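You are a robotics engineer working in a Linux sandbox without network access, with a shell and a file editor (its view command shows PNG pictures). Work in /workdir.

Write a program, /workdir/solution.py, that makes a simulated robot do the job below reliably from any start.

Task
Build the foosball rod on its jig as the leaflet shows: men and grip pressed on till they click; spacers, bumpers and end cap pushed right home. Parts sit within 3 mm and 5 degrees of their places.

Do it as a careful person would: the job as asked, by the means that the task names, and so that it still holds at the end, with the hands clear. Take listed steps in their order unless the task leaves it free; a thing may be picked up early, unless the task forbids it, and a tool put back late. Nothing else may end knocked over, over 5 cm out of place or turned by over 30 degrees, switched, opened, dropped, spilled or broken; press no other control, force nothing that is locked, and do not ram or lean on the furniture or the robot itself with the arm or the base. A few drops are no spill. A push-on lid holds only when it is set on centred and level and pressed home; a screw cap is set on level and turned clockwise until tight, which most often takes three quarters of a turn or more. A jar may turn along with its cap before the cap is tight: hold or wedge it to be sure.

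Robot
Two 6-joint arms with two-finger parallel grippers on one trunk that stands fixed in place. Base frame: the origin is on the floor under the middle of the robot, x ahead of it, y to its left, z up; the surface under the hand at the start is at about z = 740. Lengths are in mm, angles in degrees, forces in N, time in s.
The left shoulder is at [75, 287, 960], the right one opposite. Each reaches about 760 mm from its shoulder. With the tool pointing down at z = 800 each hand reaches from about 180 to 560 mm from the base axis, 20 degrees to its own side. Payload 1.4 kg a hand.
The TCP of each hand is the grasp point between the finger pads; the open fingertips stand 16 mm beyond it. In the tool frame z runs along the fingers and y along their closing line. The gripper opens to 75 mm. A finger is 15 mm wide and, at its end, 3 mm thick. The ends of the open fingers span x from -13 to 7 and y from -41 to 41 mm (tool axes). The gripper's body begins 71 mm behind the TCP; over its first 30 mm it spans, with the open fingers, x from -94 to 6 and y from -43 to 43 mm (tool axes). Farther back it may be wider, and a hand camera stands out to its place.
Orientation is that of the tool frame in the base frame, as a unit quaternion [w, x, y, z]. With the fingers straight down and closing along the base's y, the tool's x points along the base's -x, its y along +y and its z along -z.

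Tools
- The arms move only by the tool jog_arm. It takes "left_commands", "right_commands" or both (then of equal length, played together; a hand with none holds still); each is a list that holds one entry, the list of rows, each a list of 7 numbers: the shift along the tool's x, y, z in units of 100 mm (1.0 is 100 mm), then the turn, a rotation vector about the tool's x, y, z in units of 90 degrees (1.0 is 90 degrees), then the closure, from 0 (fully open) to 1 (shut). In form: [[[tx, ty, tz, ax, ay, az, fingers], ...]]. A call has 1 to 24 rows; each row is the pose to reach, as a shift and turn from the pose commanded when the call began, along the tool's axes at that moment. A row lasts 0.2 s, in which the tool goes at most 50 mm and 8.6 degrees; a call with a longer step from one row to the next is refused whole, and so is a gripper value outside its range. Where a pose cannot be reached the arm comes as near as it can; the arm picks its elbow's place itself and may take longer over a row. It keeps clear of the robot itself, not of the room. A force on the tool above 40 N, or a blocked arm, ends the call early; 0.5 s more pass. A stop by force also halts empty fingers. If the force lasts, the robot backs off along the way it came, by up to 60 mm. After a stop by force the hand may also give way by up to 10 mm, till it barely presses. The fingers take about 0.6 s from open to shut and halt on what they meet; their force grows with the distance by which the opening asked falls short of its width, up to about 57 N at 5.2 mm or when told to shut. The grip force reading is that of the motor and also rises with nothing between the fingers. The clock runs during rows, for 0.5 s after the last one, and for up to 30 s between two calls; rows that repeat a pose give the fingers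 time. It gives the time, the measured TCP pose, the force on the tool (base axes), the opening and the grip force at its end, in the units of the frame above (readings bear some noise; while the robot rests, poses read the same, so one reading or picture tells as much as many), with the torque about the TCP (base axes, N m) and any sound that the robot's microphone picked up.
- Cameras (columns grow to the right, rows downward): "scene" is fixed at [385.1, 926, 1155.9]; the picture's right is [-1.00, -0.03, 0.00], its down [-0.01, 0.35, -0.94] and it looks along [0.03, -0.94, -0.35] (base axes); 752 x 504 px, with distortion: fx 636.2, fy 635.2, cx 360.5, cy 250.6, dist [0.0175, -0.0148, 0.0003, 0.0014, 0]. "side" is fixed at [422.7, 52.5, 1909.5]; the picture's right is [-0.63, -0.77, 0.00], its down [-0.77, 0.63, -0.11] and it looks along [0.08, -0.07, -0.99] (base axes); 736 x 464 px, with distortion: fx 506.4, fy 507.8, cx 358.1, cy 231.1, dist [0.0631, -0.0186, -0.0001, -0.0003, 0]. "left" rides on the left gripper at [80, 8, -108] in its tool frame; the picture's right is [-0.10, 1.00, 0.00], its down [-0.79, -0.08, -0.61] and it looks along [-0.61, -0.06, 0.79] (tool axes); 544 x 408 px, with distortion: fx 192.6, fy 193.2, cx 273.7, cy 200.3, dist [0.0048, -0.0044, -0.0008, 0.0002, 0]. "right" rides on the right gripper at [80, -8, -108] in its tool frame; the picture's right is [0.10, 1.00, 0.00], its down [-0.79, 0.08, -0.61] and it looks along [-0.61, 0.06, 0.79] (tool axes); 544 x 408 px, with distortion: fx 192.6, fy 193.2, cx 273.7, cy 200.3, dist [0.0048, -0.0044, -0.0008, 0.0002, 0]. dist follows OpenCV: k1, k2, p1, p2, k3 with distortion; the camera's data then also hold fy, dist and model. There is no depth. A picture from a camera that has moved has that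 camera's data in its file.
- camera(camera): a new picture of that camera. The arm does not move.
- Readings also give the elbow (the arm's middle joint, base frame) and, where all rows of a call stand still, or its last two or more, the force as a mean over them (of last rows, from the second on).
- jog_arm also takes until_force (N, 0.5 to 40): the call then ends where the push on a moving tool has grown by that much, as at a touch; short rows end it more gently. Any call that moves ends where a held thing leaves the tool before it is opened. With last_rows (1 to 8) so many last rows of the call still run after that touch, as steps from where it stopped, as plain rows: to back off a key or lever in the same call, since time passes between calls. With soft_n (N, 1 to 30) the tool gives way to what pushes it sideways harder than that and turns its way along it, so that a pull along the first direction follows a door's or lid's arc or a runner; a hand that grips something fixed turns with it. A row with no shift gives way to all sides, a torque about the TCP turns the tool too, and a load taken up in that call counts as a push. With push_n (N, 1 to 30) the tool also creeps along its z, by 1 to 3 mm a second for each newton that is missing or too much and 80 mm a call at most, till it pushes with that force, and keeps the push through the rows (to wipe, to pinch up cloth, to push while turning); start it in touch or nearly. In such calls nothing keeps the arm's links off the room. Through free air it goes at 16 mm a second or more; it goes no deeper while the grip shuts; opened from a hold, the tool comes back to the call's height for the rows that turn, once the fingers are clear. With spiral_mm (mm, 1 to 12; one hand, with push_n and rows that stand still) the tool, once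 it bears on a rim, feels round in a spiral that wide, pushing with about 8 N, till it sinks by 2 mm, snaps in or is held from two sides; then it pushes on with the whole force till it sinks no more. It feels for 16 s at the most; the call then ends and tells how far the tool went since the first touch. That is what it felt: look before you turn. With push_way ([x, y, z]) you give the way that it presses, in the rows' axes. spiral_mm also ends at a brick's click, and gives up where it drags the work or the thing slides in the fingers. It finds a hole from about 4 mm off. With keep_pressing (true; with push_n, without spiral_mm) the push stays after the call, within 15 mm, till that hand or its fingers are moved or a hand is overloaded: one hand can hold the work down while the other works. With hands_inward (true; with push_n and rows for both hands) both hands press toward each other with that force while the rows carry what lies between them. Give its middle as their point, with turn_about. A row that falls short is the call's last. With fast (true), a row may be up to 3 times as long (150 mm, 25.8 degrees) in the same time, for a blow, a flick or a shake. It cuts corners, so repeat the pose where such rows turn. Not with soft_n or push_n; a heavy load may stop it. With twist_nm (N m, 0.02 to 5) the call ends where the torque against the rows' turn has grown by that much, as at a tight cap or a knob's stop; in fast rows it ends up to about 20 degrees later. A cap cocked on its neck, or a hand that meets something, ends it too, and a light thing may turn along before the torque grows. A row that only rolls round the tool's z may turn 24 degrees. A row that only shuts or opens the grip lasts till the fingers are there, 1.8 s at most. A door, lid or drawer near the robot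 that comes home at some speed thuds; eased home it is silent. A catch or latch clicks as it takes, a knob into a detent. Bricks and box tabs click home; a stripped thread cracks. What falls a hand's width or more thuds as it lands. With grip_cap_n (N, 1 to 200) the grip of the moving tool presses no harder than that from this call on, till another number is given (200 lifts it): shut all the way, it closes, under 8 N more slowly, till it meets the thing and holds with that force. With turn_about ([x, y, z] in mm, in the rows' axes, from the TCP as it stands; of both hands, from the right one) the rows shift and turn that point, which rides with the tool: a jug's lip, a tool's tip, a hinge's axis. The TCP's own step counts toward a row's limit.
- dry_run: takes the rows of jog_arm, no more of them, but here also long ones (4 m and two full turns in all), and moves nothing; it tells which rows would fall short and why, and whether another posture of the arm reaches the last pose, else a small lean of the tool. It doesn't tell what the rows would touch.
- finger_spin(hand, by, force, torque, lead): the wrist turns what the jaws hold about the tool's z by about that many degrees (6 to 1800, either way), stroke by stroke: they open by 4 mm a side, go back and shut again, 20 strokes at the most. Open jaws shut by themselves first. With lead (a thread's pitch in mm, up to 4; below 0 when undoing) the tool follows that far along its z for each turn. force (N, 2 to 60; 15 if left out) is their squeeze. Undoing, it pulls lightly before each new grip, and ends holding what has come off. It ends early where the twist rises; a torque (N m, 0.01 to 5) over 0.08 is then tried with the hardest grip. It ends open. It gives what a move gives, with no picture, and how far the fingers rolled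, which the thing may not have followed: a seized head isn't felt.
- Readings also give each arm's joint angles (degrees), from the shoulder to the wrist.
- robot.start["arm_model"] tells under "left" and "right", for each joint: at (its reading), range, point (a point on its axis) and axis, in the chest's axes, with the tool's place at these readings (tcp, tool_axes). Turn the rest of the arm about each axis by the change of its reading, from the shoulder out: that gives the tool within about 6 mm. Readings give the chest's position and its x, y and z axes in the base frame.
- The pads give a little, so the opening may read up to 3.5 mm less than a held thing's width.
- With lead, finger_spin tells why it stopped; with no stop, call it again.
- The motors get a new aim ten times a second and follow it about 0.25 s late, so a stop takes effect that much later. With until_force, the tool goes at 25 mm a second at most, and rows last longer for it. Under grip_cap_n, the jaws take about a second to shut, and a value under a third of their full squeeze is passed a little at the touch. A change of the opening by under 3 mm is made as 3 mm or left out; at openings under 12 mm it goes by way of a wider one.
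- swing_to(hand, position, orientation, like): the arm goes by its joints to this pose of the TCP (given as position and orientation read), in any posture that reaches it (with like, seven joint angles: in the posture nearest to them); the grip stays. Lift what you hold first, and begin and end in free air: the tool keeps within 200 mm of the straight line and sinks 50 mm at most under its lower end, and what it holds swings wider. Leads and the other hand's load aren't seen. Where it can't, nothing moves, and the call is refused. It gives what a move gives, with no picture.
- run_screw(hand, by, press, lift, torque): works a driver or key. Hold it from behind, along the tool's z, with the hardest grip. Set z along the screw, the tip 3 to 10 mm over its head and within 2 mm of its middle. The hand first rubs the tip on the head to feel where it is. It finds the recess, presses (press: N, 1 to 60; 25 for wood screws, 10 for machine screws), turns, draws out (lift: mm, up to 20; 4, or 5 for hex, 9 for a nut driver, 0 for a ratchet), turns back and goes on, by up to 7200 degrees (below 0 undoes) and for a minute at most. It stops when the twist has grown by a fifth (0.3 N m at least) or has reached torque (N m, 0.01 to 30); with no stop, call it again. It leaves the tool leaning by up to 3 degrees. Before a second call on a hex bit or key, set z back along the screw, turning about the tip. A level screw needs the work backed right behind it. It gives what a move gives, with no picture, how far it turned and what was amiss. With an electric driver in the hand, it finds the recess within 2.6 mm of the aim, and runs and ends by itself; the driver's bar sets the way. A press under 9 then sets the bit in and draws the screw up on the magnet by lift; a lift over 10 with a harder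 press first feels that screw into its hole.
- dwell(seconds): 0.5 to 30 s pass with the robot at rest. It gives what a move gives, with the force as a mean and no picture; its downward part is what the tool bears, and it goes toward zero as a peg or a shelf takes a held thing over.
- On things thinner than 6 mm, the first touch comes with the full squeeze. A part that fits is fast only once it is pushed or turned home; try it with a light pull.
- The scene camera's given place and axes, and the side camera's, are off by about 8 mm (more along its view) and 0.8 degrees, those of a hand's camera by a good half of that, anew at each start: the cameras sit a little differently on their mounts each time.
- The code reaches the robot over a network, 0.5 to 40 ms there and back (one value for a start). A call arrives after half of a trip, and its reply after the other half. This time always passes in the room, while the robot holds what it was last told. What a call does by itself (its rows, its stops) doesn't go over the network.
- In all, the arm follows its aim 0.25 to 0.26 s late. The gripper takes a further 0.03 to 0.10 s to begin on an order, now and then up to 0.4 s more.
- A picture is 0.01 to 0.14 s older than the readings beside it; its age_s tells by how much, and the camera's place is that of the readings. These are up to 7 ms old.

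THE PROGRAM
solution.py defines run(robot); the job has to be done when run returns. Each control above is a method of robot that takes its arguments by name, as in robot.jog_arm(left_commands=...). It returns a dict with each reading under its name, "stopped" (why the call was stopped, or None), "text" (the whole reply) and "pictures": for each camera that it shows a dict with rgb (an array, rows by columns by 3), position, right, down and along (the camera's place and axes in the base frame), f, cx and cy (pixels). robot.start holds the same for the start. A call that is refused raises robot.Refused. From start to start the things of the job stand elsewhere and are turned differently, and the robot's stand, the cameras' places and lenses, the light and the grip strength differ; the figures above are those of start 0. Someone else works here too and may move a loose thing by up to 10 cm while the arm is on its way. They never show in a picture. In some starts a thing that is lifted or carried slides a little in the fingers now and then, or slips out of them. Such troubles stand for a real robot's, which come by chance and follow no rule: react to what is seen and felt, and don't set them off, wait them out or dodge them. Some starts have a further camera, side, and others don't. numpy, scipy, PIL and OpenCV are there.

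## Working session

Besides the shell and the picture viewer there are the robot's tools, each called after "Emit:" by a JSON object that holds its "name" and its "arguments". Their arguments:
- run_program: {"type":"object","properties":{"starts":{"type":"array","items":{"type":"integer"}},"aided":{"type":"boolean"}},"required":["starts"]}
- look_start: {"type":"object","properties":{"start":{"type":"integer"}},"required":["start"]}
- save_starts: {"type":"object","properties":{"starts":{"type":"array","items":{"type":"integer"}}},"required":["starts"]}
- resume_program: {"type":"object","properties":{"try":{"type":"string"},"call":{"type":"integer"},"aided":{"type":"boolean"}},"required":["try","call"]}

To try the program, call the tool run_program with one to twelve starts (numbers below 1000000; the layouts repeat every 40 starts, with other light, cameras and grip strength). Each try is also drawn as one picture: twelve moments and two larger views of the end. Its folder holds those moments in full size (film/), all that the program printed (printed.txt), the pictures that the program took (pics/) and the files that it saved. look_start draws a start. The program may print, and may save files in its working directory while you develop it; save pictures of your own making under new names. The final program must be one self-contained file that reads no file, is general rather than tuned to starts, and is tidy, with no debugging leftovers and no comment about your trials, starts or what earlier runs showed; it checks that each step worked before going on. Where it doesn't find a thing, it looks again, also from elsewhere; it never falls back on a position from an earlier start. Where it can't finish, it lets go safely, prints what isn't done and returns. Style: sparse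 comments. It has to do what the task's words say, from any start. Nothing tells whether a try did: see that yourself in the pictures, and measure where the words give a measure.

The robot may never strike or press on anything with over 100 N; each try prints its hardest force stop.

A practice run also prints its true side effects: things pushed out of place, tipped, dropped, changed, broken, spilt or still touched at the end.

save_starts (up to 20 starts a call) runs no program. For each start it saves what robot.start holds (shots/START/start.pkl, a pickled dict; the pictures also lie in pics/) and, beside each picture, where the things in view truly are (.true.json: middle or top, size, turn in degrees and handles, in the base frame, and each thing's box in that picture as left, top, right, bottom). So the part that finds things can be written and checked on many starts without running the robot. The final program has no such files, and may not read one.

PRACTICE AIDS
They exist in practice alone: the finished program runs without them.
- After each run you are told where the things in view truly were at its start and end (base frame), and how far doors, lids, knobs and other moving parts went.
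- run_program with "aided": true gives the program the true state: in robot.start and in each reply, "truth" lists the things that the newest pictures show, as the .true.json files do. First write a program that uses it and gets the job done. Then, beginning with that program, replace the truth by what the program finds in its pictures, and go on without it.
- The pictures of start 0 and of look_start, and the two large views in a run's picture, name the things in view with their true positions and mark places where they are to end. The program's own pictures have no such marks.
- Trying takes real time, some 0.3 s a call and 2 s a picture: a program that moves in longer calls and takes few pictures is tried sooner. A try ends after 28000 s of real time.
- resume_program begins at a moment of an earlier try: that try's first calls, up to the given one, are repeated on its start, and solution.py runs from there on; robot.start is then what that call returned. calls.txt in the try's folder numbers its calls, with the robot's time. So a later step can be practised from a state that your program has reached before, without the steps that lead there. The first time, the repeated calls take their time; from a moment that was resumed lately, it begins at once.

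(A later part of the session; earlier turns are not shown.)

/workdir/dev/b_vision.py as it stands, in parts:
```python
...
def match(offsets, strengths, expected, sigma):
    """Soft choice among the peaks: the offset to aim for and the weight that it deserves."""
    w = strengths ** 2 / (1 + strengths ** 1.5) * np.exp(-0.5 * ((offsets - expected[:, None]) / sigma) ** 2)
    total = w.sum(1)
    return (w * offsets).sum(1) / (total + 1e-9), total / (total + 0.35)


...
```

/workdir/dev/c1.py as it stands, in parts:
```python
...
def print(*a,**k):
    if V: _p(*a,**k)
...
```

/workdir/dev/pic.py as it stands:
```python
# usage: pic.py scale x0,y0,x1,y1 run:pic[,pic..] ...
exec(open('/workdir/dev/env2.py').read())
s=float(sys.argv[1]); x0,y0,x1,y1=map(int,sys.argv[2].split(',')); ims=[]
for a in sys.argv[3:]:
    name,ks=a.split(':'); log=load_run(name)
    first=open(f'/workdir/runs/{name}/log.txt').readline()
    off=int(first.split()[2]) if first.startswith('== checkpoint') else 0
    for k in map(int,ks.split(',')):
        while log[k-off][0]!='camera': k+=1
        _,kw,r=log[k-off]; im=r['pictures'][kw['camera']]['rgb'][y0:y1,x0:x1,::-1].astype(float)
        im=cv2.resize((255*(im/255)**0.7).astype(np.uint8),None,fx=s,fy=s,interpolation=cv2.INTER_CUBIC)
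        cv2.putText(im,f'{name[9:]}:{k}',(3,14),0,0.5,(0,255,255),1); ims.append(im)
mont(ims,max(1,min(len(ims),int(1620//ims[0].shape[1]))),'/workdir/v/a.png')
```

```bash
cd /workdir; cat > dev/e3.py <<'EOF'
import re,glob,sys,os
kind=sys.argv[2]
for d in sorted(glob.glob(f'/workdir/runs/{sys.argv[1]}_start*')):
    cur=None; out=''
    for l in open(d+'/log.txt'):
        l=re.sub(r'\[pic \d+\]','',l).strip()
        m=re.match(r'(restage )?(plain|striped|spacer|bumper|cap|grip) at.*?(left|right) grasp (\d+)',l)
        if m:
            cur=m[2]
            if cur==kind: out+=f'\n{os.path.basename(d)[9:]}{m[3][0]} {"R" if m[1] else ""}k{m[4]}:'
        elif cur==kind:
            w=l.replace('[',' ').replace(']',' ').split()
            if l.startswith('gripped'): out+=f' G{w[1]}/{float(w[2]):.0f}'
            elif l.startswith('enter'): out+=f' |e{float(w[2]):.0f}' if w[1]=='0' else f' {w[1]}:{float(w[2]):.0f}'
            elif l.startswith('drive'): out+=f' d{float(w[1]):.0f}:{float(w[3]):.0f}({abs(float(w[10])):.0f}N,{float(w[12]):.0f})'
            elif l.startswith('STOP'): out+=' STOP'
            elif l.startswith('HEARD'): out+=' '+w[3]
            elif l.startswith('left at'): out+=f' ={w[3]}'
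            elif l.startswith('Trouble'): out+=' T:'+l[-28:]
    print(out[1:])
EOF
python3 dev/e3.py 023 bumper
```

```text
10l k6: T:isn't where it was expected.
10l Rk258: G23.8/10
10l k144: G23.7/10 |e1 3:2 5:3 7:3 9:4 11:4 13:4 STOP 16:1 STOP 19:3 STOP 22:3 |e4 3:19 d0:181(3N,26) d3:178(4N,26) d6:176(7N,26) d9:174(13N,26) STOP d12:177(1N,26) =449.2 G26.9/15 d0:164(1N,26) d0:142(1N,26) d0:101(1N,26) d0:57(1N,26) d0:14(0N,26) d0:1(1N,26) d0:-2(1N,26) d3:-2(4N,26) d6:-2(7N,26) d9:-3(10N,26) d12:-3(13N,26) d14:-4(15N,26) =274.7
10r k11: G24.6/8 |e3 3:5 5:17 d0:180(2N,26) d3:178(4N,26) d6:176(5N,26) d9:175(9N,26) d12:172(11N,26) d14:169(14N,26) =-447.9 G26.7/16 d0:166(1N,26) d0:143(0N,26) d0:100(1N,26) d0:55(0N,26) d0:49(8N,26) d3:29(1N,26) d0:13(0N,26) d0:1(0N,26) d0:-1(1N,26) d3:-2(5N,26) d6:-2(8N,26) d9:-3(11N,26) d12:-3(15N,26) d14:-4(16N,26) =-274.3
11l k155: G25.4/7 |e3 3:16 d0:177(1N,26) d0:158(1N,26) d0:119(1N,26) d0:77(1N,26) d0:36(1N,26) d0:4(1N,26) d0:2(1N,26) d3:0(3N,26) d6:-1(6N,26) d9:-1(10N,26) d12:-1(13N,26) d14:-1(15N,26) =274.8
11r k11: G24.6/9 |e2 3:3 5:4 7:4 9:6 11:6 13:6 16:6 19:6 22:6 |e3 3:2 5:3 7:3 9:4 11:4 13:4 16:4 19:4 22:4 |e4 3:4 5:5 7:5 9:6 11:6 13:6 16:6 19:6 22:6 |e4 3:4 5:5 7:5 9:6 11:6 13:7 16:6 19:6 22:6 |e4 3:4 5:5 7:5 9:4 11:4 13:5 16:6 19:5 22:5 |e4 3:4 5:5 7:4 9:6 11:6 13:6 16:6 19:6 22:6 T:umper doesn't go on the rod.
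11r k167: G25.1/9 |e5 3:6 5:6 7:21 d0:170(2N,27) d1:151(1N,27) d0:112(1N,27) d0:69(1N,27) d0:27(1N,27) d0:4(1N,27) d0:3(0N,27) d3:2(3N,27) d6:2(6N,27) d9:0(9N,27) d12:-1(13N,27) d14:-1(15N,27) =-274.5
14l k110: G26.6/8 STOP T:hand was stopped on its way. T:per slipped out of the hand.
14l Rk394: G17.4/11
14l k145: G17.9/11 |e9 d0:189(3N,15) d3:187(3N,15) d6:188(8N,15) d9:188(10N,15) d12:186(11N,15) d14:187(16N,15) T:isn't where it was expected.
14l k160: T:isn't where it was expected.
14l Rk598: G23.8/10
14l Rk482: G23.5/10
14l k144: G23.5/12 |e4 3:5 5:15 d0:181(2N,27) d3:180(3N,27) d6:179(6N,27) d9:177(8N,27) d12:176(12N,27) d14:173(13N,27) =448.8 G26.6/16 d0:164(1N,26) d0:144(2N,26) d0:98(1N,26) d0:56(1N,26) d0:12(1N,26) d0:6(1N,26) d3:-1(4N,26) d3:-1(5N,26) d6:-1(7N,26) d9:-2(10N,26) d12:-2(13N,26) d14:-2(16N,26) =273.9
14r k13: G24.1/17 |e2 3:3 5:3 7:3 9:4 11:4 13:4 16:4 19:4 22:4 |e3 3:3 5:3 7:3 9:4 11:3 13:4 16:4 19:4 22:4 |e4 3:4 5:4 7:3 9:5 11:4 13:4 16:4 19:4 22:5 |e4 3:4 5:4 7:4 9:4 11:5 13:5 16:5 19:5 22:5 |e4 3:4 5:4 7:4 9:6 11:6 13:6 16:5 19:6 22:6 |e3 3:2 5:3 7:4 9:4 11:3 13:3 16:3 19:4 22:4 T:umper doesn't go on the rod.
14r k23: G24.9/13 |e4 3:5 5:20 d0:177(2N,26) d3:173(3N,26) d6:171(6N,26) d9:166(9N,26) d8:149(6N,26) d5:115(3N,26) d2:73(1N,26) d0:30(1N,26) d0:6(1N,26) d0:6(0N,26) d3:5(4N,26) d6:4(6N,26) d9:2(9N,26) d12:-0(12N,26) d14:0(16N,26) =-275.5
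15l k155: G24.2/10 |e3 3:4 5:38 d0:153(0N,27) d0:132(1N,27) d0:90(0N,27) d0:49(1N,27) d0:7(0N,27) d0:4(0N,27) d3:-0(3N,27) d6:-1(6N,27) d9:-0(10N,27) d12:-1(13N,27) d14:-0(15N,27) =274.5
15r k106: G27.4/9 |e4 3:7 5:7 7:20 d0:177(1N,27) d3:176(3N,27) d6:172(5N,27) d9:168(9N,27) d8:154(7N,27) d6:125(6N,27) d5:83(5N,27) d4:43(4N,27) d3:6(4N,27) d3:6(3N,27) d6:5(6N,27) d9:4(9N,27) d12:3(11N,27) d14:0(13N,27) =-277.9 G27.4/8 d0:1(1N,27) d3:-2(4N,27) d6:-2(7N,27) d9:-2(10N,27) d12:-3(13N,27) d14:-3(15N,27) =-274.2
16l k109: G24.2/11 |e4 3:20 d0:173(1N,26) d0:154(2N,26) d1:111(1N,26) d0:69(1N,26) d0:28(1N,26) d0:2(0N,26) d0:1(1N,26) d3:-0(4N,26) d6:-1(7N,26) d9:-2(10N,26) d12:-2(13N,26) d14:-3(15N,26) =275.9
16r k11: G25.8/9 |e2 3:4 5:4 7:4 9:5 11:6 13:6 16:6 19:7 22:6 |e3 3:20 d0:171(1N,26) d0:147(0N,26) d0:104(1N,26) d0:59(1N,26) d0:14(1N,26) d0:1(0N,26) d0:0(1N,26) d3:0(4N,26) d6:-0(7N,26) d9:-1(10N,26) d12:-1(13N,26) d14:-2(16N,26) =-274.6
2l k13: G24.2/9 |e2 3:2 5:2 7:2 |e2 3:3 5:2 7:3 |e2 3:2 5:2 7:3 9:2 11:3 13:4 16:4 19:4 22:4 |e4 3:5 5:21 d0:170(1N,27) d0:150(1N,27) d0:111(0N,27) d0:69(1N,27) d0:29(1N,27) d0:4(0N,27) d0:3(0N,27) d3:-0(3N,27) d6:-1(6N,27) d9:-1(10N,27) d12:-2(13N,27) d14:-2(16N,27) =276.2
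2r Rk1305: T:isn't where it was expected.
2r Rk1306: G17.4/11
2r k96: G27.0/9 |e6 3:9 d0:184(1N,26) d0:172(2N,26) d4:171(4N,26) d6:170(6N,26) d10:166(9N,26) d12:162(12N,26) d14:155(14N,26) d12:136(10N,26) d9:106(9N,26) d8:63(7N,26) d6:21(6N,26) d5:2(5N,26) d4:2(4N,26) d7:1(7N,26) d10:-1(10N,26) d13:-3(12N,26) d14:-4(14N,26) =-274.8
3l k155: G25.2/7 |e4 3:20 d0:176(1N,26) d3:170(2N,26) d1:158(2N,26) d1:129(2N,26) d1:88(1N,26) d0:51(1N,26) d0:10(1N,26) d0:4(1N,26) d0:4(1N,26) d3:2(3N,26) d6:0(6N,26) d9:-2(9N,26) d12:-4(12N,26) d14:-5(15N,26) =275.8
3r Rk1264: G17.6/9
3r k98: G23.9/11 |e4 3:6 5:21 d0:174(1N,27) d3:169(2N,27) d2:159(2N,27) d1:134(2N,27) d1:95(2N,27) d1:63(3N,27) d2:31(4N,27) d3:2(2N,27) d1:2(2N,27) d4:1(4N,27) d7:-1(7N,27) d10:-2(11N,27) d13:-2(14N,27) d14:-2(15N,27) =-275.3
4l k13: G24.5/8 |e3 3:4 5:4 7:15 d0:183(2N,27) d3:182(2N,27) d6:182(6N,27) d9:181(9N,27) d12:180(11N,27) d14:179(13N,27) =452.5 G27.5/10 d0:167(0N,27) d0:144(0N,27) d0:100(0N,27) d0:56(0N,27) d0:11(0N,27) d0:1(0N,27) d0:-2(1N,27) d3:-1(5N,27) d6:-1(7N,27) d9:-0(11N,27) d12:-0(14N,27) d14:0(16N,27) =275.5
4r k107: G23.8/11 |e2 3:2 5:4 7:3 9:4 11:4 13:4 16:4 19:4 22:4 |e2 3:4 5:4 7:29 d0:160(1N,26) d0:139(1N,26) d0:97(2N,26) d0:53(1N,26) d0:8(0N,26) d0:2(0N,26) d0:-1(1N,26) d3:-1(4N,26) d6:-1(7N,26) d9:-1(10N,26) d12:-1(13N,26) d14:-1(15N,26) =-274.1
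6l k155: G24.1/10 |e3 3:4 5:5 7:5 9:6 11:6 13:7 16:7 STOP 19:4 STOP 22:5 |e5 3:6 5:33 d0:167(3N,27) d3:157(2N,27) d1:153(4N,27) d4:142(3N,27) d2:125(2N,27) d1:106(3N,27) d2:63(3N,27) d2:23(3N,26) d2:5(3N,26) d2:4(3N,26) d5:3(6N,26) d8:1(9N,26) d11:-0(13N,26) STOP d14:9(15N,26) T:isn't where it was expected. G27.1/11 d0:0(0N,26) d3:-2(4N,26) d6:-2(7N,26) d9:-3(10N,26) d12:-4(13N,26) d14:-4(15N,26) =275.6
6r k89: T:isn't where it was expected.
6r k90: T:isn't where it was expected.
6r k89: T:isn't where it was expected.
6r k90: T:isn't where it was expected.
6r k90: G26.7/10 |e-0 3:12 d0:188(3N,26) d3:187(3N,26) d6:187(7N,26) d9:186(9N,26) d12:185(12N,26) d14:186(16N,26) =-466.3 G27.7/14 d0:191(2N,27) d3:190(3N,27) d6:189(6N,27) d9:189(11N,27) d12:188(14N,27) d14:187(15N,27) T:isn't where it was expected. G27.4/8 d0:187(2N,27) d3:185(2N,27) d6:185(6N,27) d9:183(8N,27) d12:183(12N,27) STOP d14:188(2N,27) =-466.6

9l k13: G26.1/9 |e4 3:5 5:7 7:21 d0:178(2N,26) d3:176(2N,26) d6:176(6N,26) d9:174(9N,26) d12:170(11N,26) d14:166(14N,26) d13:145(11N,26) d10:112(9N,26) d8:68(8N,26) d7:25(6N,26) d5:1(4N,26) d3:1(3N,26) d6:1(6N,26) d9:0(10N,26) d12:-0(13N,26) d14:-2(15N,26) =276.5
9r k157: G23.8/12 |e1 3:3 5:3 7:4 9:4 11:4 13:5 STOP 16:3 STOP 19:2 STOP 22:3 |e4 3:16 d0:180(3N,26) d3:171(5N,26) d4:151(4N,26) d4:117(3N,26) d2:76(4N,26) d3:36(4N,26) d3:6(4N,26) d3:6(4N,26) d6:5(7N,26) d9:4(10N,26) d12:3(12N,26) d14:2(15N,26) =-283.4 G27.0/10 d0:3(0N,26) d0:0(1N,26) d3:-1(4N,26) d6:-2(7N,26) d9:-3(10N,26) d12:-4(13N,26) d14:-4(16N,26) =-276.
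```

```bash
cd /workdir; python3 dev/e3.py 023 cap | cut -c1-420; python3 dev/e3.py 023 grip | cut -c1-700
```

```text
10l k109: G23.4/8 |e6 3:17 d0:5(0N,24) d3:3(2N,24) d6:2(6N,24) d9:0(9N,24) d12:-1(13N,24) STOP d15:11(16N,24) =457.
11l k109: G23.0/7 |e8 3:20 d0:2(1N,24) d3:-0(4N,24) d6:-0(8N,24) d9:-1(10N,24) d12:-1(14N,24) d15:-1(17N,24) d17:-1(18N,24) =456.7
14l k109: G22.7/8 |e8 3:19 d0:4(0N,24) d3:3(4N,24) d6:2(7N,24) d9:0(9N,24) d12:-1(13N,24) d15:-1(16N,24) d17:-1(18N,24) =456.8
15l k109: G22.3/10 |e8 d0:3(1N,24) d0:2(1N,24) d3:-0(4N,24) d6:-0(7N,24) d9:-0(11N,24) d12:-0(14N,24) d15:-1(16N,24) d17:-1(19N,24) =456.1
16l k109: G22.8/8 |e8 3:21 d0:-0(0N,24) d3:-0(3N,24) d6:-1(7N,24) d9:-1(10N,24) d12:-2(13N,24) d15:-3(15N,24) d17:-3(18N,24) =456.5
2l k13: G23.7/8 |e3 3:4 5:4 7:3 9:4 11:4 13:4 16:4 19:5 22:5 |e3 3:4 5:4 7:4 9:4 11:5 13:4 16:4 19:5 22:5 |e3 3:4 5:4 7:4 9:4 11:5 13:4 16:4 19:5 22:5 |e8 3:18 d0:4(1N,24) d3:2(3N,24) d6:-0(6N,24) d9:-2(9N,24) d12:-2(12N,24) d15:-2(16N,24) d17:-2(19N,24) =456.7
3l k109: G23.1/8 |e7 3:22 d0:-1(1N,24) d3:-2(4N,24) d6:-3(7N,24) d9:-3(10N,24) d12:-4(13N,24) d15:-5(16N,24) STOP d17:10(19N,24) =456.7
4l k13: G21.5/19 |e7 3:18 d0:4(1N,24) d3:2(4N,24) d6:2(7N,24) d9:1(9N,24) d12:1(13N,24) d15:1(16N,24) d17:2(18N,24) =456.2


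9l k13: G22.6/8 |e2 3:4 5:6 7:22 d0:0(1N,24) d3:0(4N,24) d6:0(7N,24) d9:0(10N,24) d12:-0(14N,24) d15:-1(16N,24) d17:-1(17N,24) =456.4

10r k202: G33.8/21 |e5 3:7 5:21 d0:55(1N,32) d3:53(3N,32) d6:50(5N,32) d9:47(9N,32) d12:12(7N,32) d6:-3(7N,32) d6:-4(8N,32) d9:-5(10N,32) d12:-5(14N,32) d15:-6(17N,32) snap d18:-8(19N,32) =-440.6
11r k202: G34.3/21 |e2 3:3 5:3 7:4 9:4 11:4 13:4 16:4 19:4 22:3 |e1 3:2 5:2 7:2 |e1 3:1 5:2 7:2 |e3 3:3 5:3 7:3 9:4 11:3 13:3 16:4 19:4 22:4 |e2 3:2 5:1 7:2 |e2 3:2 5:2 7:2 T: grip doesn't go on the rod.
11r k194: G32.1/21 |e4 3:5 5:16 d0:62(2N,32) d3:61(4N,32) d6:60(6N,32) d9:57(8N,32) d12:55(11N,32) d15:53(15N,32) d18:-1(9N,32) d8:-0(12N,32) d11:-1(14N,32) d14:-1(16N,32) snap d17:-2(19N,32) =-441.3
14r k203: G29.1/22 |e4 3:6 5:22 d0:54(1N,32) d3:51(3N,32) d6:46(4N,32) d3:37(4N,32) d3:10(3N,32) d2:6(2N,32) d5:6(5N,32) d8:-0(8N,32) d11:-1(11N,32) d14:-0(15N,32) snap d17:-1(18N,31) =-440.8
15r k202: G32.2/23 |e2 3:5 5:5 7:4 9:5 11:6 13:5 16:6 19:6 22:6 |e1 3:1 5:1 7:1 |e1 3:2 5:0 7:1 |e3 3:1 5:2 7:2 |e2 3:1 5:2 7:2 |e2 3:3 5:3 7:2 T: grip doesn't go on the rod.
15r k194: G31.5/21 |e2 3:2 5:2 7:3 9:3 11:2 13:3 16:3 19:4 22:4 |e2 3:3 5:2 7:3 9:4 11:3 13:3 16:4 19:4 22:3 |e2 3:2 5:1 7:2 |e2 3:2 5:2 7:2 |e5 3:5 5:24 d0:51(1N,32) d3:48(4N,32) d6:43(6N,32) d5:28(5N,32) d4:-0(3N,32) d2:-1(2N,32) d5:-1(6N,32) d8:-1(9N,32) d11:-1(12N,32) d14:-1(16N,32) snap d17:-2(17N,32) =-443.
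16r k202: G32.2/23 |e6 3:26 d0:47(2N,29) d1:26(3N,29) d2:10(3N,29) d2:9(4N,29) d5:-14(2N,29) d2:-15(3N,29) d4:-32(3N,29) d8:-83(0N,29) d10:-149(1N,29) d14:-227(1N,28) d16:-320(3N,28) d20:-432(0N,28) d22:-564(1N,27) d26:-715(2N,26) d28:-818(1N,26) d30:-846(0N,26) T:isn't where it was expected. T:ies where it can't be taken. T:ies where it can't be taken. T:ies where it can't be taken. T:ies where it can't be taken. T:ies where it can't be taken. T:ies where it can't be taken.
2r k10: G32.0/24 |e5 3:18 d0:59(3N,32) d3:56(2N,32) d6:55(6N,32) d9:52(8N,32) d12:48(10N,32) d15:36(12N,32) d11:12(8N,32) d7:-2(6N,32) d5:-2(6N,32) d8:-2(10N,32) d11:-2(13N,32) d14:-2(15N,32) snap d17:-3(19N,32) =-438.9
3r k10: G31.5/24 |e2 3:4 5:4 7:5 9:4 11:4 13:5 STOP 16:2 STOP 19:5 STOP 22:5 |e1 3:1 5:2 7:1 |e2 3:4 5:4 7:3 9:3 11:3 13:4 STOP 16:4 STOP 19:4 STOP 22:3 |e3 3:3 5:3 7:3 9:3 11:3 13:3 16:4 STOP 19:2 STOP 22:2 |e1 3:2 5:1 7:2 |e1 3:2 5:2 7:2 T: grip doesn't go on the rod.
3r k2: G30.2/24 |e3 3:5 5:18 d0:56(2N,32) d1:43(3N,32) d2:15(4N,32) d3:12(5N,32) d6:-0(5N,32) d4:1(7N,32) d7:0(9N,32) d10:-0(12N,32) d13:-1(14N,32) snap d16:-2(17N,32) =-441.5
4r k202: G31.2/20 |e3 3:6 5:6 7:20 d0:58(2N,32) d3:56(3N,32) d6:56(6N,32) d9:54(9N,32) d12:25(7N,32) d6:-2(4N,32) d3:-1(6N,32) d6:-2(8N,32) d9:-1(12N,32) d12:-1(14N,32) d15:-1(17N,32) snap d18:-2(21N,32) =-439.8


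9r k106: G32.2/21 |e3 3:6 5:21 d0:55(2N,32) d3:52(2N,32) d6:51(6N,32) d9:37(7N,32) d6:14(3N,32) d2:-2(2N,32) d1:-1(2N,32) d4:-1(6N,32) d7:-2(8N,32) d10:-2(12N,32) d13:-3(14N,32) d16:-4(17N,32) snap d17:-5(19N,32) =-442.
```

```bash
cd /workdir; python3 dev/e3.py 023 spacer | sed -e 's/ d[0-9]*:[0-9][0-9]\+([0-9]N,2[0-9])//g' | cut -c1-330
```

```text
1l k155: G25.6/31 STOP T:cer slipped out of the hand.
1l k109: G26.0/25 |e10 d0:1(1N,26) d0:1(1N,26) d3:1(4N,26) d6:0(7N,26) =259.2
1r k59: G25.4/30 |e-13 2:-12 4:-12 |e-2 2:-1 4:6 |e10 d2:2(3N,25) =-428.1 T:isn't where it was expected. T:acer: a spacer wasn't found. T:acer: a spacer wasn't found. T:acer: a spacer wasn't found. T:acer: a spacer wasn't found. T:acer: a spacer wasn't found. T:acer: a spacer wasn't found.
10l k155: G26.2/26 |e9 d0:2(1N,25) d0:2(1N,25) d3:1(4N,25) d6:1(7N,25) =261.9
10r k11: T:isn't where it was expected.
10r k59: G25.4/27 |e8 d0:3(1N,25) d0:2(1N,25) d3:-2(4N,25) d6:-2(7N,25) =-262.
11l k300: G25.9/30 |e8 d0:0(0N,26) =421.5 G25.9/29 d0:1(0N,26) d0:0(1N,26) d3:1(4N,26) d6:1(7N,26) =262.2
11r k12: G25.9/30 |e8 2:20 d0:1(1N,26) d0:2(2N,26) d3:2(4N,26) d6:-0(7N,26) =-260.8
14l k110: G25.8/27 |e5 2:17 d0:1(0N,26) d0:-1(1N,26) d3:-2(4N,26) d6:-2(7N,26) =259.7
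14r k59: G25.5/27 |e7 2:18 d0:3(1N,25) d0:4(3N,25) d3:3(5N,25) d6:3(8N,25) =-264. G25.2/27 d0:2(0N,25) d3:1(4N,25) d6:1(7N,25) =-260.
15l k36: G26.0/31 |e7 2:19 d0:1(0N,26) d0:-1(1N,26) d3:-1(5N,26) d6:-1(7N,26) =260.2
15r k106: G29.0/30 |e7 2:21 d0:1(0N,25) d0:-0(1N,25) d3:-0(4N,25) d6:-1(6N,25) =-260.
16l k108: G26.0/26 |e8 2:21 d0:2(0N,26) d0:-0(1N,26) d3:-1(4N,26) d6:-1(8N,26) =259.5
16r k37: G26.0/26 STOP T:hand was stopped on its way. T:cer slipped out of the hand.
16r k109: G26.0/31 |e8 2:15 d0:2(1N,26) d0:1(1N,26) d3:1(4N,26) d6:1(7N,26) =-261.6
2l k441: G25.5/30 |e9 d0:1(1N,25) =425.8 G26.0/28 d0:0(0N,26) d0:-1(1N,26) d3:-1(4N,26) d6:-2(8N,26) =259.9
2r k107: G25.7/29 |e9 d0:1(1N,26) d0:-1(0N,26) d3:-1(4N,26) d6:-1(7N,26) =-259.8
3l k11: G25.4/27 |e9 d0:0(0N,25) d0:-0(1N,25) d3:-2(4N,25) d6:-2(7N,25) =259.5
3r k157: G25.4/27 |e2 2:3 4:4 |e10 d0:6(1N,25) d0:6(1N,25) d3:0(4N,25) d6:-0(7N,25) =-259.3
4l k60: G25.5/28 |e7 2:14 d0:2(0N,25) d0:1(1N,25) d3:1(4N,25) d6:2(9N,25) =260.1
4r k157: T:isn't where it was expected.
4r k109: G25.8/29 |e7 2:16 d0:1(1N,26) d0:0(1N,26) d3:0(4N,26) d6:0(7N,26) =-260.5
6l k155: G25.7/30 |e-2 2:-2 4:-1 |e-2 2:-2 4:-1 |e-3 2:-2 4:-1 |e-2 2:-2 4:-1 |e-2 2:-2 4:-1 |e-2 2:-1 4:-1 T:pacer doesn't go on the rod.
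6l k23: G26.1/29 |e8 2:18 d0:-1(1N,26) d0:-1(2N,26) d3:-2(4N,26) d6:-2(7N,26) =259.6
6r k107: G25.7/31 |e6 2:17 d0:0(0N,25) d0:-0(1N,25) d3:-0(4N,25) d6:-1(7N,25) =-262.
7l k109: G25.8/27 STOP T:hand was stopped on its way. thud
7r Rk37: G25.5/27
7l k335: T:doesn't get where it should.
7l k323: G25.8/26 |e4 2:6 4:19 d0:2(1N,26) =427.5 G26.2/28 d0:2(0N,26) d0:0(0N,26) d3:-0(3N,26) d6:-3(6N,26) =259.8 T:acer: a spacer wasn't found. T:acer: a spacer wasn't found. T:acer: a spacer wasn't found. T:acer: a spacer wasn't found. T:acer: a spacer wasn't found. T:acer: a spacer wasn't found. T:acer: a spacer wasn't foun
9l k107: G25.2/27 |e9 d0:2(1N,25) d0:1(1N,25) d3:1(4N,25) d6:-2(7N,25) =259.7
9r k107: G28.4/27 |e3 2:5 4:6 |e3 2:4 4:4 |e4 2:5 4:4 |e3 2:4 4:5 |e3 2:2 4:4 |e3 2:3 4:4 T:pacer doesn't go on the rod.
9r k96: G25.5/28 |e7 2:20 d0:0(0N,25) d0:-0(1N,25) d3:-1(4N,25) d6:-2(7N,25) =-260.5
```

```bash
cd /workdir; for s in 11 15 3; do echo "--- $s"; sed -e 's/\[pic \([0-9]*\)\] */@\1 /g' -e 's/  */ /g' runs/023_start$s/log.txt | awk '/^grip at/,/== end/' | grep -v "travel\|settle\|drive\|enter [1-9]\|TRUE\|tube\|end \[\|STOP" | cut -c1-100 | head -44; done
```

```text
--- 11
grip at [-121. -395. 31.] [0. 1. 0.] right grasp 202 cost 2.5
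 @814 look right 0.47 900 [ 0.1 -0. -0.1 0.1 -0. -0.1] sd [0.2 0.27 0.41]
 refind 0.64 117 [ 0.1 -0.3 0.3 -0.9 -1.6 -0.5]
 @816 look right 0.47 900 [ 0.4 0.5 0.6 -0. 0. 0.1] sd [0.13 0.17 0.33]
 refind 0.63 142 [ 0.1 0.4 -0. -0.9 -0.2 -0.1]
 gripped 34.3 21.4 [-3.3 -0.5 -2.9 0.3 1.4 0.3]
 @822 in hand 0.65 101 [-0.7 -0. -0.9 0. -0.1 -0.1]
 look right 0.46 900 [ 0.2 0. 0.1 0.1 -0.1 0.1] sd [0.14 0.18 0.27]
 @824 in hand 0.65 101 [-0.7 -0. -0.8 0. -0.1 -0.1]
 look right 0.46 900 [-1.7 -0.4 0.2 0. -0.1 -0.1] sd [0.18 0.19 0.2 ]
 @826 in hand 0.65 94 [-0.8 -0.1 -1.1 0.1 0.4 -0.2]
 look right 0.41 116 [ 0.5 -0.9 -0.3 -0.1 0. 0. ] sd [0.3 0.21 0.37]
 @831 in hand 0.66 100 [-0.7 -0.1 -0.8 0. -0.1 -0.1]
 look right 0.40 198 [ 1.2 0.1 -0.6 -0. 0. -0.1] sd [0.24 0.25 0.31]
 before [ 0.2 1.8 -0.5] [ 0.01 1. -0. ]
 enter 0 2.3 [ 0.9 -1.9 -0. ] 29.2 
 @844 in hand 0.66 99 [-0.8 -0.1 -0.8 0. -0.2 -0.1]
 look right 0.46 149 [-0.1 -0.4 -0.7 -0.1 -0. 0.1] sd [0.25 0.15 0.33]
 @847 in hand 0.65 98 [-0.7 -0.1 -0.9 0. -0.2 -0.1]
 look right 0.45 202 [ 0.8 1.3 -0.3 -0. 0. 0.1] sd [0.23 0.18 0.3 ]
 before [0.3 0.5 0.5] [-0. 1. 0.01]
 enter 0 1.2 [-0.2 -0.9 -0.09] 28.6 
 @853 in hand 0.66 98 [-0.7 -0.1 -1. 0. -0.2 -0.1]
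 look right 0.48 160 [-0.3 -1.7 -0.2 -0. 0. -0. ] sd [0.25 0.17 0.32]
 @855 in hand 0.65 98 [-0.7 -0.1 -0.9 0. -0.2 -0.1]
 look right 0.48 172 [ 1.4 1.5 0.1 -0.1 -0. -0. ] sd [0.22 0.16 0.3 ]
 before [ 0.7 -1.9 0.5] [-0. 1. -0.]
 enter 0 1.4 [ 0.19 -1.6 -0.5 ] 28.6 
 @862 in hand 0.67 97 [-0.7 -0.1 -1.1 -0. -0.1 0. ]
 look right 0.49 900 [-1.6 -0.5 1.4 -0.1 -0.2 -0.1] sd [0.18 0.19 0.21]
 @864 in hand 0.66 87 [-0.9 -0.1 -1.4 0. 1. -0.1]
 look right 0.44 102 [ 0.6 0.3 -0.1 -0.1 -0. 0.1] sd [0.31 0.17 0.37]
 @869 in hand 0.65 99 [-0.8 -0.1 -0.8 0. -0.2 -0.1]
 look right 0.48 191 [ 1. -0.5 -0.5 -0.1 -0. 0.1] sd [0.23 0.18 0.31]
 before [1.4 1.3 1. ] [ 0.01 1. -0.01]
 @871 in hand 0.64 98 [-0.7 -0.1 -0.8 -0. -0.2 -0. ]
 look right 0.46 189 [ 0.1 -0.9 -0.5 -0.1 0. -0. ] sd [0.22 0.17 0.3 ]
 before [1.4 1. 0.9] [ 0.02 1. -0.01]
 @875 in hand 0.67 98 [-0.7 -0.1 -0.8 0. -0.2 -0.1]
 look right 0.48 189 [ 0.1 0.5 0. -0. 0. 0. ] sd [0.22 0.16 0.29]
 before [0.6 0.8 0.8] [ 0.01 1. -0.02]
 enter 0 2.7 [ 0.09 -0.6 -0.6 ] 28.6 
 @888 in hand 0.66 98 [-0.7 -0.1 -0.8 0. -0.2 -0.1]
 look right 0.48 148 [-0.1 -0.6 -0.6 -0. -0. 0.1] sd [0.24 0.15 0.31]
--- 15
grip at [-121. -395. 31.] [ 0. 1. -0.] right grasp 202 cost 2.9
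 @653 look right 0.56 900 [-0.2 -0.6 -0.6 0. 0. -0.1] sd [0.18 0.26 0.4 ]
 refind 0.62 116 [-0.3 -0.4 0.1 -0.7 0.8 -0.4]
 @655 look right 0.55 900 [ 0.4 0.9 0.5 -0. 0. 0.1] sd [0.13 0.16 0.28]
 refind 0.65 126 [ 0.2 -0.1 0. -0.8 0.1 0.1]
 gripped 32.2 23.1 [-3.1 0.3 -1.9 0. 0.7 0.3]
 @660 in hand 0.71 82 [ 0.1 0. 0.4 0. -0.1 -0.1]
 look right 0.52 900 [ 0.2 0.3 0.3 0. -0. 0.1] sd [0.14 0.16 0.26]
 @662 in hand 0.78 99 [ 0.2 -0.1 1. -0. 0.7 0. ]
 look right 0.47 900 [ 0.2 -0.4 -0.9 0. -0.2 0.5] sd [0.17 0.18 0.2 ]
 @664 in hand 0.75 72 [-0.2 -0.7 3.9 -0. 0.7 -0.1]
 look right 0.54 90 [-0.1 -1.5 -0.6 -0.1 0. 0.1] sd [1.01 0.28 0.61]
 @669 in hand 0.74 90 [-0.2 -0.7 3.7 -0. 0.8 -0. ]
 look right 0.55 108 [ 0.1 -0.6 0.2 -0.1 -0. 0.1] sd [0.98 0.22 0.63]
 before [1.4 0.2 0.6] [0. 1. 0.]
 @673 in hand 0.74 90 [-0.2 -0.7 3.7 -0. 0.8 0. ]
 look right 0.54 109 [ 0.1 -0.4 -0.2 -0.1 0. 0. ] sd [0.98 0.23 0.62]
 before [0.6 0.5 0.8] [0. 1. 0.]
 @675 in hand 0.73 72 [-0.1 -0.7 3.8 -0. 1. -0.1]
 look right 0.55 109 [ 0.1 -0.5 -0.2 -0. 0. 0. ] sd [0.98 0.22 0.62]
 before [0.3 0.5 0.9] [-0. 1. 0.01]
 enter 0 2.4 [-0.2 -0.5 -0.7] 29.0 
 @688 in hand 0.73 74 [-0.2 -0.7 3.5 -0. 0.5 -0.1]
 look right 0.48 92 [-0.1 0.2 -0.4 -0. 0. 0. ] sd [0.99 0.26 0.63]
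 @692 in hand 0.74 92 [-0.1 -0.7 3.5 -0. 0.8 -0. ]
 look right 0.54 106 [ 0.2 2.5 0.4 -0. -0. 0.1] sd [0.98 0.22 0.62]
 before [ 0.4 -2.9 0.2] [-0. 1. 0.01]
 enter 0 1.1 [ 0.02 -1.2 0.5 ] 28.3 
 @698 in hand 0.74 92 [-0.1 -0.7 3.5 -0. 0.8 -0.1]
 look right 0.53 97 [-0.3 -1.2 -0.7 -0.1 0. 0.1] sd [0.97 0.24 0.63]
 @703 in hand 0.73 92 [-0.1 -0.7 3.4 -0. 0.8 -0. ]
 look right 0.56 104 [ 0.3 1.5 0.6 -0. -0. 0. ] sd [0.97 0.19 0.61]
 before [ 1.2 -2. 0.3] [0. 1. 0.01]
 @705 in hand 0.73 92 [-0.1 -0.7 3.4 -0. 0.8 -0. ]
 look right 0.53 106 [-0.2 0.1 0.1 0. -0. 0. ] sd [0.95 0.19 0.6 ]
 before [ 1. -1. 0.7] [-0. 1. 0.01]
 @709 in hand 0.73 92 [-0.1 -0.7 3.4 -0. 0.8 -0. ]
 look right 0.56 108 [-0.1 0.3 -0.2 -0. 0. 0. ] sd [0.95 0.19 0.59]
 before [ 0.1 0.1 -0.6] [-0. 1. 0.01]
 enter 0 0.9 [ 1.01 -1.69 -0.71] 28.3 
 @716 in hand 0.78 90 [ 0.2 -0.1 0.8 -0.1 0.7 0.2]
 look right 0.49 900 [ 0.3 0.3 -0.1 0. -0.2 0.4] sd [0.18 0.18 0.2 ]
 @718 in hand 0.73 74 [-0.2 -0.7 3.7 -0. 0.9 -0.1]
 look right 0.53 92 [-0.4 0.1 -0.6 -0. 0. 0.1] sd [0.99 0.26 0.62]
--- 3
grip at [-121. -394. 31.] [ 0.01 1. -0. ] right grasp 10 cost 3.6
 @679 look right 0.48 900 [-0.1 -0. -0.3 0. 0. -0. ] sd [0.2 0.26 0.36]
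 refind 0.69 116 [-0.8 -0.2 0.4 -0.5 2.2 -0.3]
 @681 look right 0.47 900 [ 0.5 1.1 0.3 -0. 0.1 0.1] sd [0.13 0.16 0.28]
 refind 0.68 132 [ 0.1 -0.1 0.2 -0.4 -1. 0.3]
 gripped 31.5 23.8 [-1.2 -0.5 -1.5 0.3 1.8 -0. ]
 @687 in hand 0.67 95 [-0.2 0. 0.1 0. 0.2 -0.2]
 look right 0.44 900 [ 0.1 0. 0.4 0. -0.1 0. ] sd [0.14 0.17 0.25]
 @689 in hand 0.73 98 [-0.3 -0.1 -0.1 0. 0.7 -0.3]
 look right 0.42 900 [-1.4 0.6 0.4 0. -0. -0. ] sd [0.19 0.13 0.18]
 @691 in hand 0.74 96 [-0.2 -0.1 -0.2 0. 0.8 -0.3]
 look right 0.44 69 [ 0.1 -1.9 -0.2 -0.1 0. 0. ] sd [1.01 0.24 0.59]
 @696 in hand 0.73 94 [-0.3 -0.1 -0.3 0. 0.3 -0.3]
 look right 0.40 87 [ 0.2 -0.2 0. -0.1 -0. 0. ] sd [1. 0.72 0.57]
 before [1.3 0.1 1.1] [0.01 1. 0. ]
 @700 in hand 0.73 95 [-0.3 -0.1 -0.3 0. 0.3 -0.3]
 look right 0.41 89 [ 0.2 -0.2 0.1 -0. 0. 0. ] sd [1.01 0.67 0.54]
 before [-0.4 0.6 -1.1] [0.01 1. 0. ]
 @704 in hand 0.74 95 [-0.3 -0.1 -0.3 0. 0.5 -0.3]
 look right 0.42 89 [ 0.1 -0.1 0. -0. 0. 0. ] sd [1. 0.67 0.54]
 before [-0.6 0.2 -0.1] [0. 1. 0.]
 enter 0 1.5 [-0.19 -2. -0.39] 29.0 
 @717 in hand 0.76 97 [-1. -0.2 -1.9 0. 0.3 -0.1]
 look right 0.45 93 [ 0. 0.1 -0.2 -0.1 0. 0. ] sd [1.01 0.29 0.56]
 @722 in hand 0.76 97 [-1.1 -0.2 -1.8 0. 0.3 -0.2]
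 look right 0.45 91 [ 0.7 1.9 0.3 -0.1 0. 0. ] sd [0.99 0.29 0.57]
 before [-0.9 0.2 1.3] [-0. 1. 0.02]
 @726 in hand 0.76 97 [-1.1 -0.2 -1.8 0. 0.3 -0.2]
 look right 0.45 91 [ 0.3 0.6 0. -0. 0. -0. ] sd [0.99 0.28 0.56]
 before [0.8 0.5 0.8] [0. 1. 0.02]
 @730 in hand 0.76 97 [-1.1 -0.2 -1.9 0. 0.2 -0.2]
 look right 0.46 91 [ 0.1 0.2 -0.2 -0.1 0. 0. ] sd [0.99 0.28 0.55]
 before [-0.1 1. -0.6] [0.01 1. 0.02]
 enter 0 0.9 [ 1.41 -1.29 0.31] 28.3 
 @736 in hand 0.76 98 [-1. -0.2 -1.8 0. 0.3 -0.2]
 look right 0.43 78 [-0.2 -1.6 -0.9 -0. 0. 0. ] sd [1. 0.29 0.57]
 @741 in hand 0.75 97 [-1.1 -0.2 -1.9 0. 0.2 -0.1]
 look right 0.43 89 [ 0.1 -0. -0. 0. 0. -0. ] sd [0.99 0.29 0.55]
 before [-1. 0.4 -1.8] [0. 1. 0.02]
 @744 in hand 0.76 97 [-1.1 -0.2 -1.9 0. 0.3 -0.1]
 look right 0.45 89 [ 0.2 0.1 -0. -0. 0. 0. ] sd [0.98 0.27 0.56]
 before [ 0.1 0.2 -0. ] [-0. 1. 0.03]
 enter 0 2.5 [ 0.2 -0.91 -1.39] 28.3 
 @758 in hand 0.75 97 [-1. -0.2 -1.9 0. 0.3 -0.1]
```

```bash
cd /workdir; python3 dev/pic.py 2.4 190,60,360,260 023_start11:822,831,847,855,875 023_start15:660,664,675,692,709 023_start3:687,704,717,730,744
```

```text
(no output)
```

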